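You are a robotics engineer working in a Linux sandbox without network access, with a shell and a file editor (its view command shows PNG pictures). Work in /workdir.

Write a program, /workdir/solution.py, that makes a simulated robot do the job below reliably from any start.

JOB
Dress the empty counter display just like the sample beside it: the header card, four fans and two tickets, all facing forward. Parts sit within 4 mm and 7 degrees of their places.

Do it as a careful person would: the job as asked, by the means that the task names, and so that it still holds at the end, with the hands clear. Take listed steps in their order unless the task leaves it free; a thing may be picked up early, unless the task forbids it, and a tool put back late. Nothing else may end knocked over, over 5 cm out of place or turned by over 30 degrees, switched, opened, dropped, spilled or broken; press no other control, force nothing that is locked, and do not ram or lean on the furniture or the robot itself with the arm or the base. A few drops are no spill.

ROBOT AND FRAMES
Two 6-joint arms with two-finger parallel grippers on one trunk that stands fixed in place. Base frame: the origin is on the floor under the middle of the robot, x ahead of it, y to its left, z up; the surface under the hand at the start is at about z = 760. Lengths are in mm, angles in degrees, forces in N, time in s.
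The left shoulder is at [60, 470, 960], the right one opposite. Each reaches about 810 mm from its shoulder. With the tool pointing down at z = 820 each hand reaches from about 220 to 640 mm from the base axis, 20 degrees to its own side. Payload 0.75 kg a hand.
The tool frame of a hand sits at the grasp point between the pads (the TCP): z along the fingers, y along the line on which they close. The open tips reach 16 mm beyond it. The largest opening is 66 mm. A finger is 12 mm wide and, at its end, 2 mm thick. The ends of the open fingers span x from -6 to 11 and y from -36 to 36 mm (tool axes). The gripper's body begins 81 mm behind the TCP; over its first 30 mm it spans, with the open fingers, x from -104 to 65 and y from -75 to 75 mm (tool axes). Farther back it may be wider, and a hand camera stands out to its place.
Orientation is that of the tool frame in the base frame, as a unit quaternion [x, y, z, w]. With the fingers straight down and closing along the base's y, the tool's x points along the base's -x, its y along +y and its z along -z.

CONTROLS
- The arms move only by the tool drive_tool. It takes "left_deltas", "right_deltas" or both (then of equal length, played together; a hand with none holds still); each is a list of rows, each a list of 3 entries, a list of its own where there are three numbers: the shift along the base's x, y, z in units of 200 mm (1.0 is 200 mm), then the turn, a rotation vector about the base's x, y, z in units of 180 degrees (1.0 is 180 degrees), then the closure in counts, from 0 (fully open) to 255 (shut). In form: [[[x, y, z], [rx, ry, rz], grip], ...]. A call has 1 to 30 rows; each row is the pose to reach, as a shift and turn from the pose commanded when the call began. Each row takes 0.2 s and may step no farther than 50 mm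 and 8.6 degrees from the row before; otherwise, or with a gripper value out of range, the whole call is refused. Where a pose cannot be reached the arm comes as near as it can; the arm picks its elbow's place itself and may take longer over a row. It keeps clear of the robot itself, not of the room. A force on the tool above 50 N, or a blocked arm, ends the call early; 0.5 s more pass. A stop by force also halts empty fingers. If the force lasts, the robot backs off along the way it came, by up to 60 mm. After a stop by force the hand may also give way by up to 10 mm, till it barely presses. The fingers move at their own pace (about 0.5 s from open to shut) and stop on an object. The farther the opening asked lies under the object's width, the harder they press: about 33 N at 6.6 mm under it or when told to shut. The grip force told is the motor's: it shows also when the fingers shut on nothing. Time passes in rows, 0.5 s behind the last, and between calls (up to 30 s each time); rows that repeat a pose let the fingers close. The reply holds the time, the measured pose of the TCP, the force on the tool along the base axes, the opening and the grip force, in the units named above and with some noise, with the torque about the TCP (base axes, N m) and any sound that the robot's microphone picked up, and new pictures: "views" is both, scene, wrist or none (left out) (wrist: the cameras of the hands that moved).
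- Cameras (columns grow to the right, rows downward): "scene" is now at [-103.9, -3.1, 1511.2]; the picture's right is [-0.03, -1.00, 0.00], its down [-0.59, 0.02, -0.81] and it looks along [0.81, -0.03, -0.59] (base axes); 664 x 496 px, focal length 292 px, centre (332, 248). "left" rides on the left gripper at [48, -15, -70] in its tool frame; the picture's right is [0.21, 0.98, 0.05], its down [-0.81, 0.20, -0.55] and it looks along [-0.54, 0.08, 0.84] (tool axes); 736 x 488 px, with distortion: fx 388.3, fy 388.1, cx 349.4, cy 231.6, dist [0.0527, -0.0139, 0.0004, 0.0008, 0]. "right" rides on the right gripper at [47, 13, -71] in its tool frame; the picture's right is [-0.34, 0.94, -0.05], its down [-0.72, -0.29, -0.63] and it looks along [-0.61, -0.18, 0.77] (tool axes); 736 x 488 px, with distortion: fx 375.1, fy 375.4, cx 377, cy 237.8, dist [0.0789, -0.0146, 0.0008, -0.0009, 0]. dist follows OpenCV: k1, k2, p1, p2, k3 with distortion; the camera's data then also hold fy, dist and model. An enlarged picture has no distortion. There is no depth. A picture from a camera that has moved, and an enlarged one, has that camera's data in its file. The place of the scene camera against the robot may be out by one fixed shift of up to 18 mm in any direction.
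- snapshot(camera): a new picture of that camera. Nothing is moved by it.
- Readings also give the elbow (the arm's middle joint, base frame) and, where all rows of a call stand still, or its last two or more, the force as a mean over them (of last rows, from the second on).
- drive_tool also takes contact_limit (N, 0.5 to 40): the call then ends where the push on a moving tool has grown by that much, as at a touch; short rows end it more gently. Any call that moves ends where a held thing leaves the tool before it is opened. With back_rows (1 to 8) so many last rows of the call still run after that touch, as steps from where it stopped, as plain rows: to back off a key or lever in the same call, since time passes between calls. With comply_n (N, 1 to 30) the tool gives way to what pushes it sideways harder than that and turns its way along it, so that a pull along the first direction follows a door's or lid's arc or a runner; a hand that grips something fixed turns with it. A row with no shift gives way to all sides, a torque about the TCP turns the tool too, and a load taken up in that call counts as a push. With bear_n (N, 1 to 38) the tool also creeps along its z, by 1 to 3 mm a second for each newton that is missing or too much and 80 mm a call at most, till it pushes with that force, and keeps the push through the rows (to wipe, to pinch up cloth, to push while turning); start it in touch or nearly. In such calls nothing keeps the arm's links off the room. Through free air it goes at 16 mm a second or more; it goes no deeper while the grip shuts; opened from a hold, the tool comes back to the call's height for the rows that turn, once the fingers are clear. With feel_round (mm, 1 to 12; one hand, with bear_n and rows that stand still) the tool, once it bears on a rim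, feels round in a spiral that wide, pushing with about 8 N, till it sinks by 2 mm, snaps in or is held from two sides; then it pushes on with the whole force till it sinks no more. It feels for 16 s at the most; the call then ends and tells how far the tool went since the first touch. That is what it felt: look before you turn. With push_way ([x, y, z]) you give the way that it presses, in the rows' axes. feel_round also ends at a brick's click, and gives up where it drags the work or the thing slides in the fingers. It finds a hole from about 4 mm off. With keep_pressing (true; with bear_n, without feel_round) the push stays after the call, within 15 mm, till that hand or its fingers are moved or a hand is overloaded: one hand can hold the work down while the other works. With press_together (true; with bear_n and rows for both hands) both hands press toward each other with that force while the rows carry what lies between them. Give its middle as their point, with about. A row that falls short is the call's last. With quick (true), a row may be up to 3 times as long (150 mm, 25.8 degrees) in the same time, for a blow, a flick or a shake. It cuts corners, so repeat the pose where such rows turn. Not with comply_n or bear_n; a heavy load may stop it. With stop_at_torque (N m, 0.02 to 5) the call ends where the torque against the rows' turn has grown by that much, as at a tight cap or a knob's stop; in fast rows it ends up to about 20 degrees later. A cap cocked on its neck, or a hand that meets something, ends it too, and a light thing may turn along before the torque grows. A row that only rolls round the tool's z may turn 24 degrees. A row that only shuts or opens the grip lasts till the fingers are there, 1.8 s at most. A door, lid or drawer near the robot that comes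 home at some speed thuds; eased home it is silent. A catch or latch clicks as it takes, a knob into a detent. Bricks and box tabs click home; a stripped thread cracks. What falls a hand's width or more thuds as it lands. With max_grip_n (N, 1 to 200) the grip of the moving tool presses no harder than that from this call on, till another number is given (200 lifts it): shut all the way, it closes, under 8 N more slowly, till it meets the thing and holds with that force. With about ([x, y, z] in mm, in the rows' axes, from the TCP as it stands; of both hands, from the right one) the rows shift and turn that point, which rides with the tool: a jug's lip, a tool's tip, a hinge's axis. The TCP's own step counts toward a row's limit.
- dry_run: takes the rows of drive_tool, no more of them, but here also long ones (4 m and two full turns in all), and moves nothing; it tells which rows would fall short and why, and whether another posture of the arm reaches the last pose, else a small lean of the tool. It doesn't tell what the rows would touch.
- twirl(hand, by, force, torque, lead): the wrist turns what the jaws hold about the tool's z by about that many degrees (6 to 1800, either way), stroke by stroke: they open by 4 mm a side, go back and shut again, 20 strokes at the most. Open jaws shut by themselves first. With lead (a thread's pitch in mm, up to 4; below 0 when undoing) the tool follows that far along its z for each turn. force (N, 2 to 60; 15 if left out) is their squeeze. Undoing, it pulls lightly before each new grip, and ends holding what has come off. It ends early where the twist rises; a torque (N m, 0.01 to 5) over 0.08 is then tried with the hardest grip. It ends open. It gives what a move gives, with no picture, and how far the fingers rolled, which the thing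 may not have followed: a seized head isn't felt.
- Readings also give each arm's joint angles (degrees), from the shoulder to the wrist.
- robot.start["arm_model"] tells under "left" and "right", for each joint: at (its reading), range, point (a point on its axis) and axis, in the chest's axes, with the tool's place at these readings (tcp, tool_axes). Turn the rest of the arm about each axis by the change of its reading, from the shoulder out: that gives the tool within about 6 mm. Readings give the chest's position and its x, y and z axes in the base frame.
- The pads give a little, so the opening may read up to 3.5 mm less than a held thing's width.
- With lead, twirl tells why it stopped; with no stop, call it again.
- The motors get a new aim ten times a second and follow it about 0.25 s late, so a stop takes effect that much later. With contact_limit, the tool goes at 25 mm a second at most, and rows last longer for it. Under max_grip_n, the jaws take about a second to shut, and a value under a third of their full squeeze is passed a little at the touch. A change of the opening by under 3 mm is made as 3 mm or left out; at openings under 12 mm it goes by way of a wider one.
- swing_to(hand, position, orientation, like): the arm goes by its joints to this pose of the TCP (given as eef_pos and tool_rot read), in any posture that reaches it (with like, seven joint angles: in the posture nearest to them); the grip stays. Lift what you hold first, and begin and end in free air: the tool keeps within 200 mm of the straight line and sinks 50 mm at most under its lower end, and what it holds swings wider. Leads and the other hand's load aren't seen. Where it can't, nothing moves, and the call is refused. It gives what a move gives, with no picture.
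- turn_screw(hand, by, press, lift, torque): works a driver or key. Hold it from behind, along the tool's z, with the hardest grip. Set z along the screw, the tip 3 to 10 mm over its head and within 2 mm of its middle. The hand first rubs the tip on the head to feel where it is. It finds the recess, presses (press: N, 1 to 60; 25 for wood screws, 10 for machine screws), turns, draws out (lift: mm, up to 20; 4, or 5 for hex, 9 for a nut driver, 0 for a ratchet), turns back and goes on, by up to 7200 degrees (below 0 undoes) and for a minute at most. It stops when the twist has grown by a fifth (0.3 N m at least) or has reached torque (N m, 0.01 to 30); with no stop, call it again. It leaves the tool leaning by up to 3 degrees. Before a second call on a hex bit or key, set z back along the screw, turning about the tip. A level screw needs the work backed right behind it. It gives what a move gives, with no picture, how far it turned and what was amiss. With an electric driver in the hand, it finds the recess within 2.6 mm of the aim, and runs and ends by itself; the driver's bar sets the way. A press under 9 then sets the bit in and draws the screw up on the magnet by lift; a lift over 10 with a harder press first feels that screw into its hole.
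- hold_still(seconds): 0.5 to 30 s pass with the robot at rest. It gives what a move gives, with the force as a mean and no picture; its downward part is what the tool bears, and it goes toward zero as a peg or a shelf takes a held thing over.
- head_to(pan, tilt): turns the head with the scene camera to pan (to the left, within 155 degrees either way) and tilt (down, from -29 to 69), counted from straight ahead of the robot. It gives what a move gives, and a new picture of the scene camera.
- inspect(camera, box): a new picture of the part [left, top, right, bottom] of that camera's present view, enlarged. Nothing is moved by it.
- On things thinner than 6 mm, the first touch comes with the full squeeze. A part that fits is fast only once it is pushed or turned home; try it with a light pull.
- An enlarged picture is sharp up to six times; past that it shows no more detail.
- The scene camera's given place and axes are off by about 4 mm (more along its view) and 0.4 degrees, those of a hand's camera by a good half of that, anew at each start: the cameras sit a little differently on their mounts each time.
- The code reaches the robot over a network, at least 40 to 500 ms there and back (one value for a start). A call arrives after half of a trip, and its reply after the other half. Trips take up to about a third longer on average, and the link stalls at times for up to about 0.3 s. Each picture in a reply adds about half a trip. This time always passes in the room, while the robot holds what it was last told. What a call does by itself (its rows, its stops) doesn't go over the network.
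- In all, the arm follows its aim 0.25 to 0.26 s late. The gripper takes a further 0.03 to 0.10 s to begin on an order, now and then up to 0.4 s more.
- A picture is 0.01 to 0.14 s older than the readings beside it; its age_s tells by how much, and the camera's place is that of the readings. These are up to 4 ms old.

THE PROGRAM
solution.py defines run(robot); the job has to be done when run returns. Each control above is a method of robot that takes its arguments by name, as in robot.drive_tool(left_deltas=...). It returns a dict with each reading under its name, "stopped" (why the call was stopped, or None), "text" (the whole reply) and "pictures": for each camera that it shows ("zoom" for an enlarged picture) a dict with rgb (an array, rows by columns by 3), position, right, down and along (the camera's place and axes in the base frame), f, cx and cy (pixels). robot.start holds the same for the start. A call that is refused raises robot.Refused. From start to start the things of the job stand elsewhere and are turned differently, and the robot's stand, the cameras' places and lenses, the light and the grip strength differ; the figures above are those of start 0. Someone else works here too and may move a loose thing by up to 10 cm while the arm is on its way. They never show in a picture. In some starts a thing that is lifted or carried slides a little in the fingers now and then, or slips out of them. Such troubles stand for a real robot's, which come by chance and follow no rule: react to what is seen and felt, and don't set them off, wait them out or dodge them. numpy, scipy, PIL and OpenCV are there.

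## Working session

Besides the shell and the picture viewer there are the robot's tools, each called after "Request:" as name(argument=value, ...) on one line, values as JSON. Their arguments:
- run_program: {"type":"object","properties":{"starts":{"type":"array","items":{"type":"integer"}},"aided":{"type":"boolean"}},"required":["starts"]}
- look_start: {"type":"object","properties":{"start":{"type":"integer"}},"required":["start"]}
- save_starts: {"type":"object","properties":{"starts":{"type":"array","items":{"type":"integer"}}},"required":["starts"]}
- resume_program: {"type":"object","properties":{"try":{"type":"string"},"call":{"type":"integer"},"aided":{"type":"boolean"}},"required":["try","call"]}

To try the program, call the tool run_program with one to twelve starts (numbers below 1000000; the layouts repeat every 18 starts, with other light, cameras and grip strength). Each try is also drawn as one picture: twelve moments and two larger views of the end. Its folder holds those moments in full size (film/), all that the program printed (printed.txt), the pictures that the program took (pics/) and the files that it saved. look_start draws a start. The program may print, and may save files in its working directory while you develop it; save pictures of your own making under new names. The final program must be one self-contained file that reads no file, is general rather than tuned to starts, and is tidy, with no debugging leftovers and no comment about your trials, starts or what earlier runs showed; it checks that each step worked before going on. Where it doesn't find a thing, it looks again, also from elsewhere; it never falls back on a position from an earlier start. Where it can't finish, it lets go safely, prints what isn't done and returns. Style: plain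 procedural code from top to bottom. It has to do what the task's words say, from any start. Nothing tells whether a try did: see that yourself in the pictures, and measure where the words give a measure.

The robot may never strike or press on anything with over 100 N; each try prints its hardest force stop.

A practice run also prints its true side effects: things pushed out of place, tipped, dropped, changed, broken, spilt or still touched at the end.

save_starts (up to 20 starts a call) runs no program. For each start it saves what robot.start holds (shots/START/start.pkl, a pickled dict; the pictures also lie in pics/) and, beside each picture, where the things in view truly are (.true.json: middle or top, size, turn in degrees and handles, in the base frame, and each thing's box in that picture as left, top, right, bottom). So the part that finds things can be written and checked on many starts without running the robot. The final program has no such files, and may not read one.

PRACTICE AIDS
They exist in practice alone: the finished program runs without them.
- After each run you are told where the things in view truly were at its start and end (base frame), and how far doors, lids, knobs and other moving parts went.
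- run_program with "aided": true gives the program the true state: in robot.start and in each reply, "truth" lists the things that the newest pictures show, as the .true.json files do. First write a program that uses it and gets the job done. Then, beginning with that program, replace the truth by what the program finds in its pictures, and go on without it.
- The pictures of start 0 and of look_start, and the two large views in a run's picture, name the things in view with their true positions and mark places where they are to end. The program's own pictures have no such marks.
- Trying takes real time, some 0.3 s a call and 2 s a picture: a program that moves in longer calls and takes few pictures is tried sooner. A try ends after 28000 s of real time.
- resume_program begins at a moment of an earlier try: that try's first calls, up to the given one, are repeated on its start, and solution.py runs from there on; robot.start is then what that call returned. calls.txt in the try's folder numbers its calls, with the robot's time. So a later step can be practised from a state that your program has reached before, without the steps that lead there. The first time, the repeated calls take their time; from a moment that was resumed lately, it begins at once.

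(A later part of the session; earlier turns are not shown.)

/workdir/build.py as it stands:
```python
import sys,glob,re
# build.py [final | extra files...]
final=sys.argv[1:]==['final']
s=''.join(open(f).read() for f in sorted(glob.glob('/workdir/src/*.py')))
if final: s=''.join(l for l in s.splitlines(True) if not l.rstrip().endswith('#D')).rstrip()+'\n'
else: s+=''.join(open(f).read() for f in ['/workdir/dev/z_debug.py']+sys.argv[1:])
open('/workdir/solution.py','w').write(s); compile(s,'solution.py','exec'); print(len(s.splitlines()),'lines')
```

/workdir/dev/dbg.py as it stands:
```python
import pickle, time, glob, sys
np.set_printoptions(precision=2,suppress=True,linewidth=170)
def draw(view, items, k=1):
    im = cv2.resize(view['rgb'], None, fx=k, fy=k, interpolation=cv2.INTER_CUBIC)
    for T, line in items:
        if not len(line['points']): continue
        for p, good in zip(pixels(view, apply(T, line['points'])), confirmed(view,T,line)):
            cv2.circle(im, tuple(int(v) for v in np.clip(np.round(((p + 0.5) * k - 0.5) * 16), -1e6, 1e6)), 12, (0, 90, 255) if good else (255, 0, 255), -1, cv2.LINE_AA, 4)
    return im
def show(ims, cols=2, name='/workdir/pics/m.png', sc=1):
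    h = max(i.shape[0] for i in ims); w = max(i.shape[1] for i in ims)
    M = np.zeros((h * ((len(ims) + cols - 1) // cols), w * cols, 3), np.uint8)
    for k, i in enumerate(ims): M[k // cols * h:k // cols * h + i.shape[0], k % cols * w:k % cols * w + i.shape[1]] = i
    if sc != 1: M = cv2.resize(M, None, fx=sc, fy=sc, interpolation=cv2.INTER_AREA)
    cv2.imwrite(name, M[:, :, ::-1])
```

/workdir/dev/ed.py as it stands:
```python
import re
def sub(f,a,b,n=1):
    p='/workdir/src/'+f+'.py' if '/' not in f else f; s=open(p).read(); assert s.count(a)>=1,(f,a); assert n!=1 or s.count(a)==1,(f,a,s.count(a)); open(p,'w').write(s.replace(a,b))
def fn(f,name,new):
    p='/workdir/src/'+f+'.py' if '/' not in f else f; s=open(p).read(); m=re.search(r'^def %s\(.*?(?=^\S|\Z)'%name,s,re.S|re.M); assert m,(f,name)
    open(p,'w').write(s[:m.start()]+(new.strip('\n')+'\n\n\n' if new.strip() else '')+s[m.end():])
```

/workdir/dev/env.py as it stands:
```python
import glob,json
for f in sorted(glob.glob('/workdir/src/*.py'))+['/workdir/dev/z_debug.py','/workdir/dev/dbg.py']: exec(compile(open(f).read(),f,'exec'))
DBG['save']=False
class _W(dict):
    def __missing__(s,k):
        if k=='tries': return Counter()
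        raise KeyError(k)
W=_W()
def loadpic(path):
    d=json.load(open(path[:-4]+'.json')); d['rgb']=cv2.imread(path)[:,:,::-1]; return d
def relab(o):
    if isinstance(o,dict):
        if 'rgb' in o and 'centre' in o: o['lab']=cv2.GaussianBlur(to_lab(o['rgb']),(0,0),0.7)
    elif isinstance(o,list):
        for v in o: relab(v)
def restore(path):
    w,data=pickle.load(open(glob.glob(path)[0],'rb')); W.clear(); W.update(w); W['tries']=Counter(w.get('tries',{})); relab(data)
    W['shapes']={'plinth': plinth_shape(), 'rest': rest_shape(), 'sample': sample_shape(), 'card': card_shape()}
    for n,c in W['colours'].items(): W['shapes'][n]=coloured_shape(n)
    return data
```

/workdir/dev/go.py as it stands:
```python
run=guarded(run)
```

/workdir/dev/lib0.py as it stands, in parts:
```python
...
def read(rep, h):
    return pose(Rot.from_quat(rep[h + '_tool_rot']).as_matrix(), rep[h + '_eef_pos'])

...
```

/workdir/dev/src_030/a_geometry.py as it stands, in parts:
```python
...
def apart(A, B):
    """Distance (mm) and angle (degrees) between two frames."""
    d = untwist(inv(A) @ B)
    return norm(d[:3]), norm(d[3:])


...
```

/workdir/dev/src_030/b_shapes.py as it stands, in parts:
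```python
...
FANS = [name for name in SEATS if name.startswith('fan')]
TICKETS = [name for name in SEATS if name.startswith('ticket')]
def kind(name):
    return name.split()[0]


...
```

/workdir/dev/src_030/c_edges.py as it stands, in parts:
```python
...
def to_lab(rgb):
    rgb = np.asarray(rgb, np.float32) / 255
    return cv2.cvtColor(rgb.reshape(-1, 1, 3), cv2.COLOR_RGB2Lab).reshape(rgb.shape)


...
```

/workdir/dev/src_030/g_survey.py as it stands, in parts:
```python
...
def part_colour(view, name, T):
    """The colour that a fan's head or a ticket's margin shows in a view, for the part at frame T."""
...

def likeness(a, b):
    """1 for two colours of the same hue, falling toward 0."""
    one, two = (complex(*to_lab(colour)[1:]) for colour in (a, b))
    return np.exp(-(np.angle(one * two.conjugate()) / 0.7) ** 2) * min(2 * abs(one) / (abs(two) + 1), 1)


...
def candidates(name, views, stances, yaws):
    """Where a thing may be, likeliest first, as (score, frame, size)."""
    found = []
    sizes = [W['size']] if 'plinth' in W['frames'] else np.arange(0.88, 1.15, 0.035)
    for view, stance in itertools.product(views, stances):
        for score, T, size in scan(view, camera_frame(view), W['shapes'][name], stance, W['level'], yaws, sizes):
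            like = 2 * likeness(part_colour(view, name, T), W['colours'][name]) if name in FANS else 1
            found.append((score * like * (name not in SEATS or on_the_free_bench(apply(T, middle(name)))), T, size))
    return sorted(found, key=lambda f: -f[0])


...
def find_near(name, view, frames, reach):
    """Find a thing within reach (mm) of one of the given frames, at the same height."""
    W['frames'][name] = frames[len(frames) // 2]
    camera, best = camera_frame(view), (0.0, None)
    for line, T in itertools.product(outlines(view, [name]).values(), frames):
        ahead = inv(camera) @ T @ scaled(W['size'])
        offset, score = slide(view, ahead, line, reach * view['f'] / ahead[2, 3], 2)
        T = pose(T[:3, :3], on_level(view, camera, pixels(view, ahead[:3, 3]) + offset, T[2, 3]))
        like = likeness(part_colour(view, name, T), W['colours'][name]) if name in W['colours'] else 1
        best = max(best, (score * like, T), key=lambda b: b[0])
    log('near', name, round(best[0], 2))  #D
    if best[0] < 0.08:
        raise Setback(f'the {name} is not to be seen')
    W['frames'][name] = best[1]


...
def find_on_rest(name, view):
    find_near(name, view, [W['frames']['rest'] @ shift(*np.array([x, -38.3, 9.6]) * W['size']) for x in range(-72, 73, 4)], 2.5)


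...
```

View /workdir/pics/m.png

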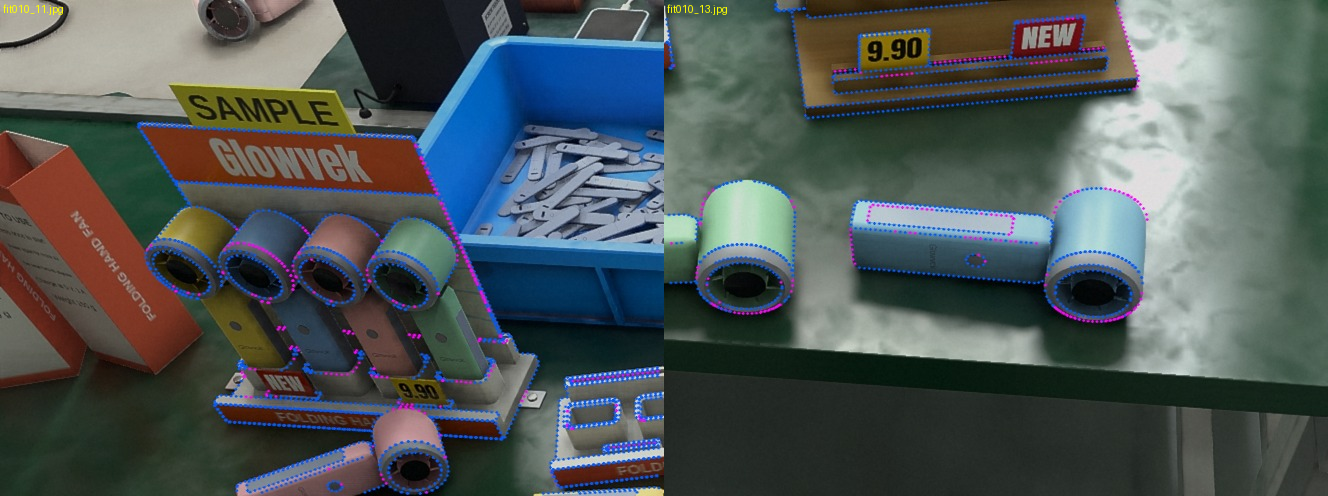

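```bash
cd /workdir && export OMP_NUM_THREADS=1 OPENBLAS_NUM_THREADS=1 && rm -rf dev/src_037 && cp -r src dev/src_037 && python3 - <<'EOF'
exec(open('/workdir/dev/ed.py').read())
fn('g_survey','likeness','''def likeness(view, name, T):
    """1 where what shows at frame T is nearer to a part's hue than to those of its fellows, falling toward 0."""
    shown = complex(*to_lab(part_colour(view, name, T))[1:])
    tints = {other: complex(*to_lab(colour)[1:]) for other, colour in W['colours'].items() if kind(other) == kind(name)}
    misses = {other: np.angle(shown * tint.conjugate()) ** 2 for other, tint in tints.items()}
    return np.exp((min(*misses.values(), 0.4) - misses[name]) / 0.35) * min(2 * abs(shown) / (abs(tints[name]) + 1), 1)
''')
sub('g_survey',"like = 2 * likeness(part_colour(view, name, T), W['colours'][name]) if","like = 2 * likeness(view, name, T) if")
sub('g_survey',"like = likeness(part_colour(view, name, T), W['colours'][name]) if","like = likeness(view, name, T) if")
EOF
grep -n "likeness" src/*.py; nproc; cat > dev/t65.py <<'EOF'
import sys
exec(open('env.py').read())
def one(r):
    global log
    views,scene=restore(r+'/k000_cal.pkl'); W['frames']=dict(W['frames'])
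    out=[]
    for n,v in zip(FANS,scene[2:6]):
        T=W['frames'][n]
        out.append('%.2f/%.2f'%(likeness(v,n,T),max(likeness(v,m,T) for m in FANS if m!=n)))
    sc=[]
    log=lambda *a: sc.append(a[-1])
    for n in TICKETS:
        old=W['frames'][n]; find_on_rest(n,scene[-1]); out.append('%s d%.1f s%.2f o%.2f'%(n[-1],apart(old,W['frames'][n])[0],sc[-1],max(likeness(scene[-1],m,old) for m in TICKETS if m!=n)))
    return r[-12:]+' '+'  '.join(out)
for r in sorted(glob.glob('/workdir/runs/03[017]_start*')): print(one(r))
EOF
cd dev && python3 t65.py
```

```text
src/g_survey.py:21:def likeness(view, name, T):
src/g_survey.py:51:            like = 2 * likeness(view, name, T) if name in FANS else 1
src/g_survey.py:78:        like = likeness(view, name, T) if name in W['colours'] else 1
1
030_start222 1.00/0.06  1.00/0.00  1.00/0.01  1.00/0.04  1 d0.0 s0.57 o0.06  2 d0.0 s0.65 o0.02
030_start228 1.00/0.03  1.00/0.00  1.00/0.00  1.00/0.03  1 d0.0 s0.55 o0.07  2 d0.0 s0.62 o0.03
030_start232 1.00/0.11  1.00/0.01  1.00/0.01  1.00/0.12  1 d0.0 s0.51 o0.07  2 d0.0 s0.61 o0.05
030_start234 1.00/0.11  1.00/0.01  1.00/0.01  1.00/0.09  1 d0.0 s0.50 o0.16  2 d0.0 s0.54 o0.02
030_start238 1.00/0.08  1.00/0.00  1.00/0.09  1.00/0.04  1 d0.0 s0.49 o0.11  2 d0.0 s0.58 o0.08
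030_start241 1.00/0.20  1.00/0.00  0.98/0.01  1.00/0.03  1 d0.0 s0.54 o0.09  2 d0.0 s0.63 o0.18
030_start245 1.00/0.02  1.00/0.01  0.86/0.02  1.00/0.04  1 d0.0 s0.50 o0.04  2 d0.0 s0.54 o0.06
030_start247 1.00/0.12  1.00/0.00  1.00/0.09  1.00/0.04  1 d0.0 s0.48 o0.08  2 d0.0 s0.66 o0.04
030_start251 1.00/0.07  1.00/0.01  1.00/0.01  1.00/0.06  1 d0.0 s0.51 o0.09  2 d0.0 s0.65 o0.04
030_start255 1.00/0.14  1.00/0.00  1.00/0.10  1.00/0.02  1 d0.0 s0.59 o0.11  2 d0.0 s0.65 o0.03
030_start260 1.00/0.22  1.00/0.01  1.00/0.05  1.00/0.08  1 d0.0 s0.57 o0.10  2 d0.0 s0.59 o0.08
030_start263 1.00/0.04  1.00/0.00  1.00/0.00  1.00/0.04  1 d0.0 s0.50 o0.09  2 d0.0 s0.59 o0.03
031_start271 1.00/0.03  1.00/0.00  1.00/0.00  1.00/0.00  1 d0.0 s0.48 o0.11  2 d0.0 s0.51 o0.02
031_start273 1.00/0.13  1.00/0.00  1.00/0.12  1.00/0.02  1 d0.0 s0.42 o0.13  2 d0.0 s0.57 o0.05
031_start275 1.00/0.02  1.00/0.00  1.00/0.01  1.00/0.00  1 d0.0 s0.47 o0.09  2 d0.0 s0.55 o0.05
031_start278 1.00/0.02  1.00/0.00  1.00/0.00  1.00/0.01  1 d0.0 s0.49 o0.07  2 d0.0 s0.58 o0.07
031_start279 1.00/0.06  1.00/0.00  1.00/0.00  1.00/0.02  1 d0.0 s0.57 o0.24  2 d0.0 s0.64 o0.02
031_start280 1.00/0.03  1.00/0.00  1.00/0.01  1.00/0.05  1 d0.0 s0.51 o0.02  2 d0.0 s0.49 o0.32
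031_start283 1.00/0.05  1.00/0.00  1.00/0.02  1.00/0.00  1 d0.0 s0.52 o0.08  2 d0.0 s0.54 o0.04
031_start284 1.00/0.18  1.00/0.00  1.00/0.02  1.00/0.06  1 d0.0 s0.53 o0.04  2 d0.0 s0.63 o0.02
031_start285 1.00/0.00  1.00/0.00  1.00/0.01  1.00/0.00  1 d0.0 s0.52 o0.07  2 d0.0 s0.54 o0.02
031_start299 1.00/0.07  1.00/0.01  1.00/0.00  1.00/0.07  1 d0.0 s0.49 o0.03  2 d0.0 s0.58 o0.02
031_start306 1.00/0.04  1.00/0.00  1.00/0.01  1.00/0.01  1 d0.0 s0.57 o0.25  2 d0.0 s0.66 o0.03
031_start310 1.00/0.01  1.00/0.00  1.00/0.00  1.00/0.01  1 d0.0 s0.54 o0.13  2 d0.0 s0.61 o0.03
037_start324 1.00/0.06  1.00/0.03  1.00/0.01  1.00/0.08  1 d0.0 s0.49 o0.04  2 d0.0 s0.50 o0.08
037_start328 1.00/0.09  1.00/0.00  1.00/0.01  1.00/0.08  1 d2.7 s0.48 o0.07  2 d0.0 s0.59 o0.09
037_start329 1.00/0.08  1.00/0.00  1.00/0.05  1.00/0.04  1 d0.0 s0.48 o0.10  2 d0.0 s0.59 o0.04
037_start331 1.00/0.03  1.00/0.00  1.00/0.00  1.00/0.05  1 d0.0 s0.58 o0.03  2 d0.0 s0.60 o0.07
037_start332 1.00/0.05  1.00/0.00  1.00/0.00  1.00/0.01  1 d0.0 s0.47 o0.02  2 d0.0 s0.54 o0.08
037_start333 1.00/0.01  1.00/0.00  1.00/0.00  1.00/0.01  1 d0.0 s0.47 o0.04  2 d0.0 s0.58 o0.07
037_start338 1.00/0.01  1.00/0.00  1.00/0.00  1.00/0.00  1 d0.0 s0.49 o0.11  2 d0.0 s0.58 o0.01
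037_start342 1.00/0.05  1.00/0.00  1.00/0.00  1.00/0.04  1 d0.0 s0.53 o0.09  2 d0.0 s0.64 o0.06
037_start347 1.00/0.03  1.00/0.00  1.00/0.01  1.00/0.04  1 d0.0 s0.44 o0.10  2 d0.0 s0.54 o0.02
037_start349 1.00/0.02  1.00/0.00  1.00/0.00  1.00/0.02  1 d0.0 s0.52 o0.10  2 d0.0 s0.62 o0.03
037_start351 1.00/0.06  1.00/0.00  1.00/0.00  1.00/0.02  1 d0.0 s0.55 o0.22  2 d0.0 s0.63 o0.01
037_start356 1.00/0.32  1.00/0.03  1.00/0.02  1.00/0.13  1 d0.0 s0.47 o0.12  2 d0.0 s0.54 o0.06
```

```bash
cd /workdir && ls runs/037_start324 | grep -v -E "^fit|^k[0-9]"; ls runs/037_start324/film; ls runs | tail -3; cat src/d_room.py; sed -n 60,140p src/b_shapes.py; sed -n 80,200p src/a_geometry.py
```

```text
calls.txt
dbg.txt
film
film.png
pics
printed.txt
solution.py
trace.txt
00_0s.png
01_40s.png
02_69s.png
03_121s.png
04_199s.png
05_260s.png
06_369s.png
07_466s.png
08_646s.png
09_892s.png
10_989s.png
11_1142s.png
037_start349
037_start351
037_start356
# ---------------------------------------------------------------- free room around the things

PLINTH_BLOCKS = [(-140, 140, -55, 55, 0, 12), (-140, 140, -55, -33, 0, 26), (-125, 125, -22, 14, 0, 40),
                 (-126, 126, 37, 51, 0, 40)]
BLOCKS = {'plinth': PLINTH_BLOCKS,
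          'rest': [(-110, 110, -55, 55, 0, 10), (-100, 100, 27, 53, 0, 34), (-90, 90, -45, -31, 0, 22)],
          'card': [(-120, 120, -2, 2, 0, 235)],
          'ticket': [(-22.5, 22.5, -1, 1, 0, 42)],
          'fan': [(-20, 20, -12, 12, 0, 118), (-28, 28, -30, 30, 130, 160), (-19, 19, -30, 30, 118, 172)],
          'sample': PLINTH_BLOCKS + [(-127, 127, -34, 44, 125, 185), (-119, 119, -16, 44, 0, 130),
                                     (-89, 89, -39, -37, 0, 54), (-120, 120, 40, 48, 0, 247),
                                     (-75, 75, 40, 50, 240, 295)]}
SURROUNDINGS = {'cartons left of the sample': (-700, -165, -115, 100, 0, 265),
                'bin behind the plinth': (0, 610, 104, 520, 0, 115),
                'post at the end of the bench': (865, 945, 130, 400, 0, 900)}
BENCH_EDGE = -255.0
OWN_BODY = [(-300, 195, -700, 700, 0, 840), (-40, 160, 370, 570, 0, 1010), (-40, 160, -570, -370, 0, 1010)]


def gripper_balls(opening):
    """Balls (x, y, z, radius) that fill the gripper, in the tool frame."""
    balls = [(x, y, -97, 17) for x in (-10, 20) for y in np.linspace(-58, 58, 7)]
    balls += [(x, y, z, 17) for x, z in ((-75, -97), (-90, -97), (-75, -120), (-90, -120), (-45, -125)) for y in (-7, 7)]
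    balls += [(49, y, -73, 12) for y in (-12, 12)] + [(0, 0, z, 36) for z in (-135, -165, -200)]
    balls += [(20, k * (opening / 2 + 12), -64, 14) for k in (1, -1)]
    for s in (3, 8, 14, 20, 27, 35, 45, 56, 70):
        half = min(1 + 0.16 * s, 10)
        r = max(half, 2.5)
        balls += [(x, k * (opening / 2 + half), TIP[2] - s, r) for k in (1, -1)
                  for x in np.linspace(r - 1.5 - 0.36 * s, 8.7 + 0.25 * s - r, 3)]
    return np.array(balls)


def part_balls(name):
    """Balls that fill a part, in its own frame."""
    if kind(name) == 'fan':
        balls = [(x, 0, z, 14) for x in (-8, 8) for z in range(12, 118, 16)] + [(0, y, 145, 31) for y in (-10, 10)]
    else:
        x0, x1, _, half, _, top = BLOCKS[kind(name)][0]
        count = 11 if name == 'card' else 5
        balls = [(x, 0, z, half) for x in np.linspace(x0, x1, count) for z in np.linspace(0, top, count)]
    return np.array(balls) * W['size']


def carried(T, balls):
    """Balls moved by one frame or by each of an array of frames."""
    centres = balls[:, :3] @ np.swapaxes(T[..., :3, :3], -1, -2) + T[..., None, :3, 3]
    return np.concatenate([centres, np.broadcast_to(balls[:, 3:], centres.shape[:-1] + (1,))], -1)


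def arm_balls(hand, q, tool_balls):
    """Balls that fill forearm and tool at joint angles q, in the base frame."""
    elbow, wrist, T = arm_frames(hand, q)
    centres = elbow[..., None, :] + np.linspace(0, 0.88, 8)[:, None] * (wrist - elbow)[..., None, :]
    forearm = np.concatenate([centres, np.full(centres.shape[:-1] + (1,), 36.0)], -1)
    return np.concatenate([forearm, carried(T, tool_balls)], -2)


def hand_balls(hand):
    """Balls that fill a gripper as it is now and what it holds, in the tool frame."""
    balls = gripper_balls(W['reading'][hand + '_grip_width'])
    if W['held'][hand]:
        balls = np.concatenate([balls, carried(W['in hand'][hand], part_balls(W['held'][hand]))])
    return balls


def gap_to_blocks(balls, T, blocks):
    """The least gap between balls and the blocks of a thing that stands at T."""
    local = np.moveaxis((balls[..., :3] - T[:3, 3]) @ T[:3, :3], -1, 0).astype(np.float32)
    nearest = np.inf
    for block in np.reshape(blocks, (-1, 3, 2)).tolist():
        beyond = [np.maximum(low - v, v - high) for v, (low, high) in zip(local, block)]
        inside = np.minimum(np.maximum.reduce(beyond), 0)
        nearest = np.minimum(nearest, np.sqrt(sum(np.maximum(d, 0) ** 2 for d in beyond)) + inside)
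    return (nearest - balls[..., 3]).min(-1)


def gap_to_thing(balls, name, T):
    return gap_to_blocks(balls, T, np.array(BLOCKS[kind(name)]) * W['size'])


def gap_to_room(balls, frames):
    """The least gap between balls and the bench, its surroundings and the things at the given frames."""
    gaps = [(balls[..., 2] - balls[..., 3]).min(-1) - W['level'], gap_to_blocks(balls, np.eye(4), OWN_BODY),
            gap_to_blocks(balls, frames['sample'], list(SURROUNDINGS.values()))]
    return np.min(gaps + [gap_to_thing(balls, name, T) for name, T in frames.items()], axis=0)


def gap_between(a, b):
    """The least gap between balls a (one set or many) and balls b."""
    squares = (a[..., :3] ** 2).sum(-1)[..., None] + (b[:, :3] ** 2).sum(-1) - 2 * a[..., :3] @ b[:, :3].T
    return (np.sqrt(np.maximum(squares, 0)) - a[..., 3:] - b[:, 3]).min((-1, -2))


                                                  ('ticket 2', 26.2, 23.4, 4.4, 2.3, 1.4)):
        top = SEAT_DEPTH[kind(seat)]
        for k in (1, -1):
            lead_in = [[x, k * y, z] for x in (-inner, inner)
                       for y, z in ((mouth, 0), (mouth, top), (gap, top - 1.6), (gap, 0))]
            solids += moved([solid(box(-inner, inner, k * mouth, k * thick, 0, top), wall, rim),
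                             solid(box(k * inner, k * outer, -thick, thick, 0, top), wall, rim),
                             solid(lead_in, (90, 88, 85), rim)], SEATS[seat])
    for seat in FANS:
        for profile, colour in (([(0, 0), (0, 28), (3.1, 28), (3.1, 0)], wall),
                                ([(3.1, 0), (3.1, 28), (5.1, 26), (5.1, 0)], (115, 113, 108))):
            rings = apply(SEATS[seat], [rounded(51.5 - 2 * d, 35.5 - 2 * d, 7.4 - d, z) for d, z in profile])
            solids += [solid(np.concatenate([rings[:, i], rings[:, i - 1]]), colour, rim) for i in range(12)]
        solids.append(solid(apply(SEATS[seat], box(-21, 21, -13, 13, 0, 0.2)), (115, 113, 108), (115, 113, 108)))
    return solids


def rest_shape():
    return [solid(box(*size), (110, 70, 35), (175, 120, 75)) for size in (
        (-110, 110, -55, 55, 0, 9.6), (-100, 100, 27.5, 37.5, 9.6, 33.8), (-100, 100, 42.5, 52.5, 9.6, 33.8),
        (-90, 90, -45, -39.7, 9.6, 21.8), (-90, 90, -36.9, -31.6, 9.6, 21.8))]


def card_shape():
    return [solid(box(-120, 120, -1.95, 2, 0, 235), (160, 120, 80)),
            solid(box(-120, 120, -2, -1.95, 0, 183.3), (200, 190, 170)),
            solid(box(-120, 120, -2, -1.95, 183.3, 235), (215, 85, 35))]


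def ticket_shape(colour):
    return [solid(box(-22.5, 22.5, -1, 1, 0, 42), colour)]


def fan_shape(colour):
    grey = (115, 115, 125)
    handle = [rounded(39.7 - 2 * d, 24 - 2 * d, 4.3, z) for d, z in ((1.7, 0), (0, 2), (0, 111.2), (2.2, 117.8))]
    return [solid(np.concatenate(handle), colour),
            solid(drum([(28, -20.9), (28, 27), (25.5, 29.5)], 145), colour),
            solid(drum([(28, -20.9), (28, -28.2), (26.7, -29.5)], 145), grey),
            solid(drum([(22, -29.6), (22, -28.5)], 145, 24), (35, 30, 30)),
            solid(box(-19.95, 19.95, -7, 7, 9.8, 94.8), grey),
            solid(drum([(6, -12.3), (6, 0)], 74.6, 10), grey)]


def sample_shape():
    solids = plinth_shape() + moved(card_shape(), SEATS['card'])
    solids.append(solid(box(-75, 75, 44, 48, 240, 295), None))
    for seat in FANS:
        solids += moved(fan_shape((150, 145, 135))[1:4] + fan_shape(None)[:1], SEATS[seat])
    for seat in TICKETS:
        solids += moved(ticket_shape(None), SEATS[seat])
    return solids


def fingertips_shape(opening):
    tips = [solid([[x, k * (opening / 2 + y), z] for xs, ys, z in (((-1.3, 8.7), (0.06, 1.86), 15.8), ((-13.4, 16.5), (3.2, 15.3), -20.2))
                   for x in xs for y in ys], (0, 0, 0)) for k in (1, -1)]
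    return tips + [solid(box(-16, 26, k * (opening / 2 - 3), k * (opening / 2 + 16), -23, -18), None) for k in (1, -1)]


def gripper_shape(opening):
    half = opening / 2
    parts = [box(-27, 37, -77, 77, -114, -82), box(-106, -30, -24, 24, -137, -79), box(38, 62, -24, 24, -84, -60),
             box(-35, 35, -38, 38, -230, -110)]
    for k in (1, -1):
        parts += [box(-15, 37, k * (half + 1), k * (half + 24), -82, -48),
                  [[x, k * (half + y), z] for xs, ys, z in (((-4, 9.5), (-0.3, 3), 16.5), ((-25, 34), (2, 36), -81))
                   for x in xs for y in ys]]
    return [solid(points, None) for points in parts]



def scaled(s):
    return np.diag([s, s, s, 1.0])


def apply(T, points):
    return np.asarray(points, float) @ T[:3, :3].T + T[:3, 3]


def between(A, B, t):
    return A @ twist(t * untwist(inv(A) @ B))


def apart(A, B):
    """Distance (mm) and angle (degrees) between two frames."""
    d = untwist(inv(A) @ B)
    return norm(d[:3]), norm(d[3:])


def arm_frames(hand, q):
    """Elbow, wrist and tool frame for joint angles q, or for a whole array of them."""
    q = np.asarray(q, float)
    R = spin(2, q[..., 0])
    elbow = SHOULDER[hand] + (R @ spin(1, q[..., 1] + BEND))[..., 2] * UPPER_ARM
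    R = R @ spin(1, q[..., 1] + q[..., 2])
    wrist = elbow + R[..., 2] * FOREARM
    R = R @ spin(2, q[..., 3]) @ spin(1, q[..., 4]) @ spin(2, q[..., 5])
    T = np.zeros(q.shape[:-1] + (4, 4))
    T[..., :3, :3], T[..., :3, 3], T[..., 3, 3] = R, wrist + R[..., 2] * WRIST_TO_TCP, 1
    return elbow, wrist, T


def forward(hand, q):
    return arm_frames(hand, q)[2]


def inverse(hand, T):
    """Joint angles, elbow up, for one tool frame or an array of them."""
    w = T[..., :3, 3] - WRIST_TO_TCP * T[..., :3, 2] - SHOULDER[hand]
    fold = np.arccos(np.clip(((w ** 2).sum(-1) - UPPER_ARM ** 2 - FOREARM ** 2) / (2 * UPPER_ARM * FOREARM), -1, 1))
    waist = np.arctan2(w[..., 1], w[..., 0])
    lean = (np.arctan2(np.hypot(w[..., 0], w[..., 1]), w[..., 2])
            - np.arctan2(FOREARM * np.sin(fold), UPPER_ARM + FOREARM * np.cos(fold)))
    M = np.swapaxes(spin(2, waist) @ spin(1, lean + fold), -1, -2) @ T[..., :3, :3]
    return np.stack([waist, lean - BEND, fold + BEND, np.arctan2(M[..., 1, 2], M[..., 0, 2]),
                     np.arccos(np.clip(M[..., 2, 2], -1, 1)), np.arctan2(M[..., 2, 1], -M[..., 2, 0])], -1)


def joint_room(q):
    """Degrees left to the nearest joint limit; below zero the pose is out of reach."""
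    return np.degrees(np.minimum(q - LIMITS[:, 0], LIMITS[:, 1] - q).min(-1))
```

View /workdir/runs/037_start351/film.png

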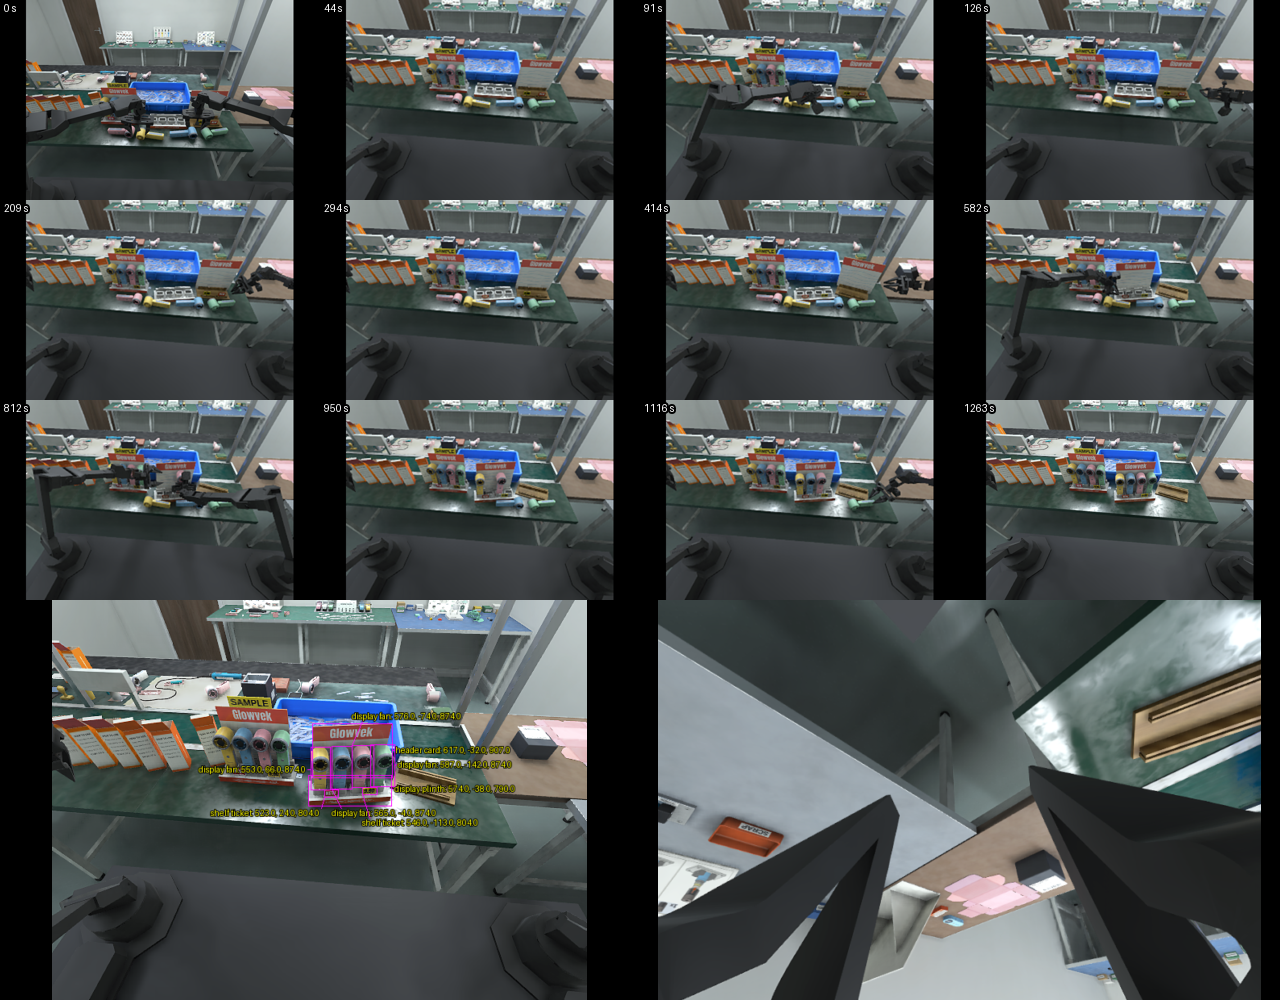

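```bash
cd /workdir && python3 build.py dev/go.py
```

```text
2000 lines
```

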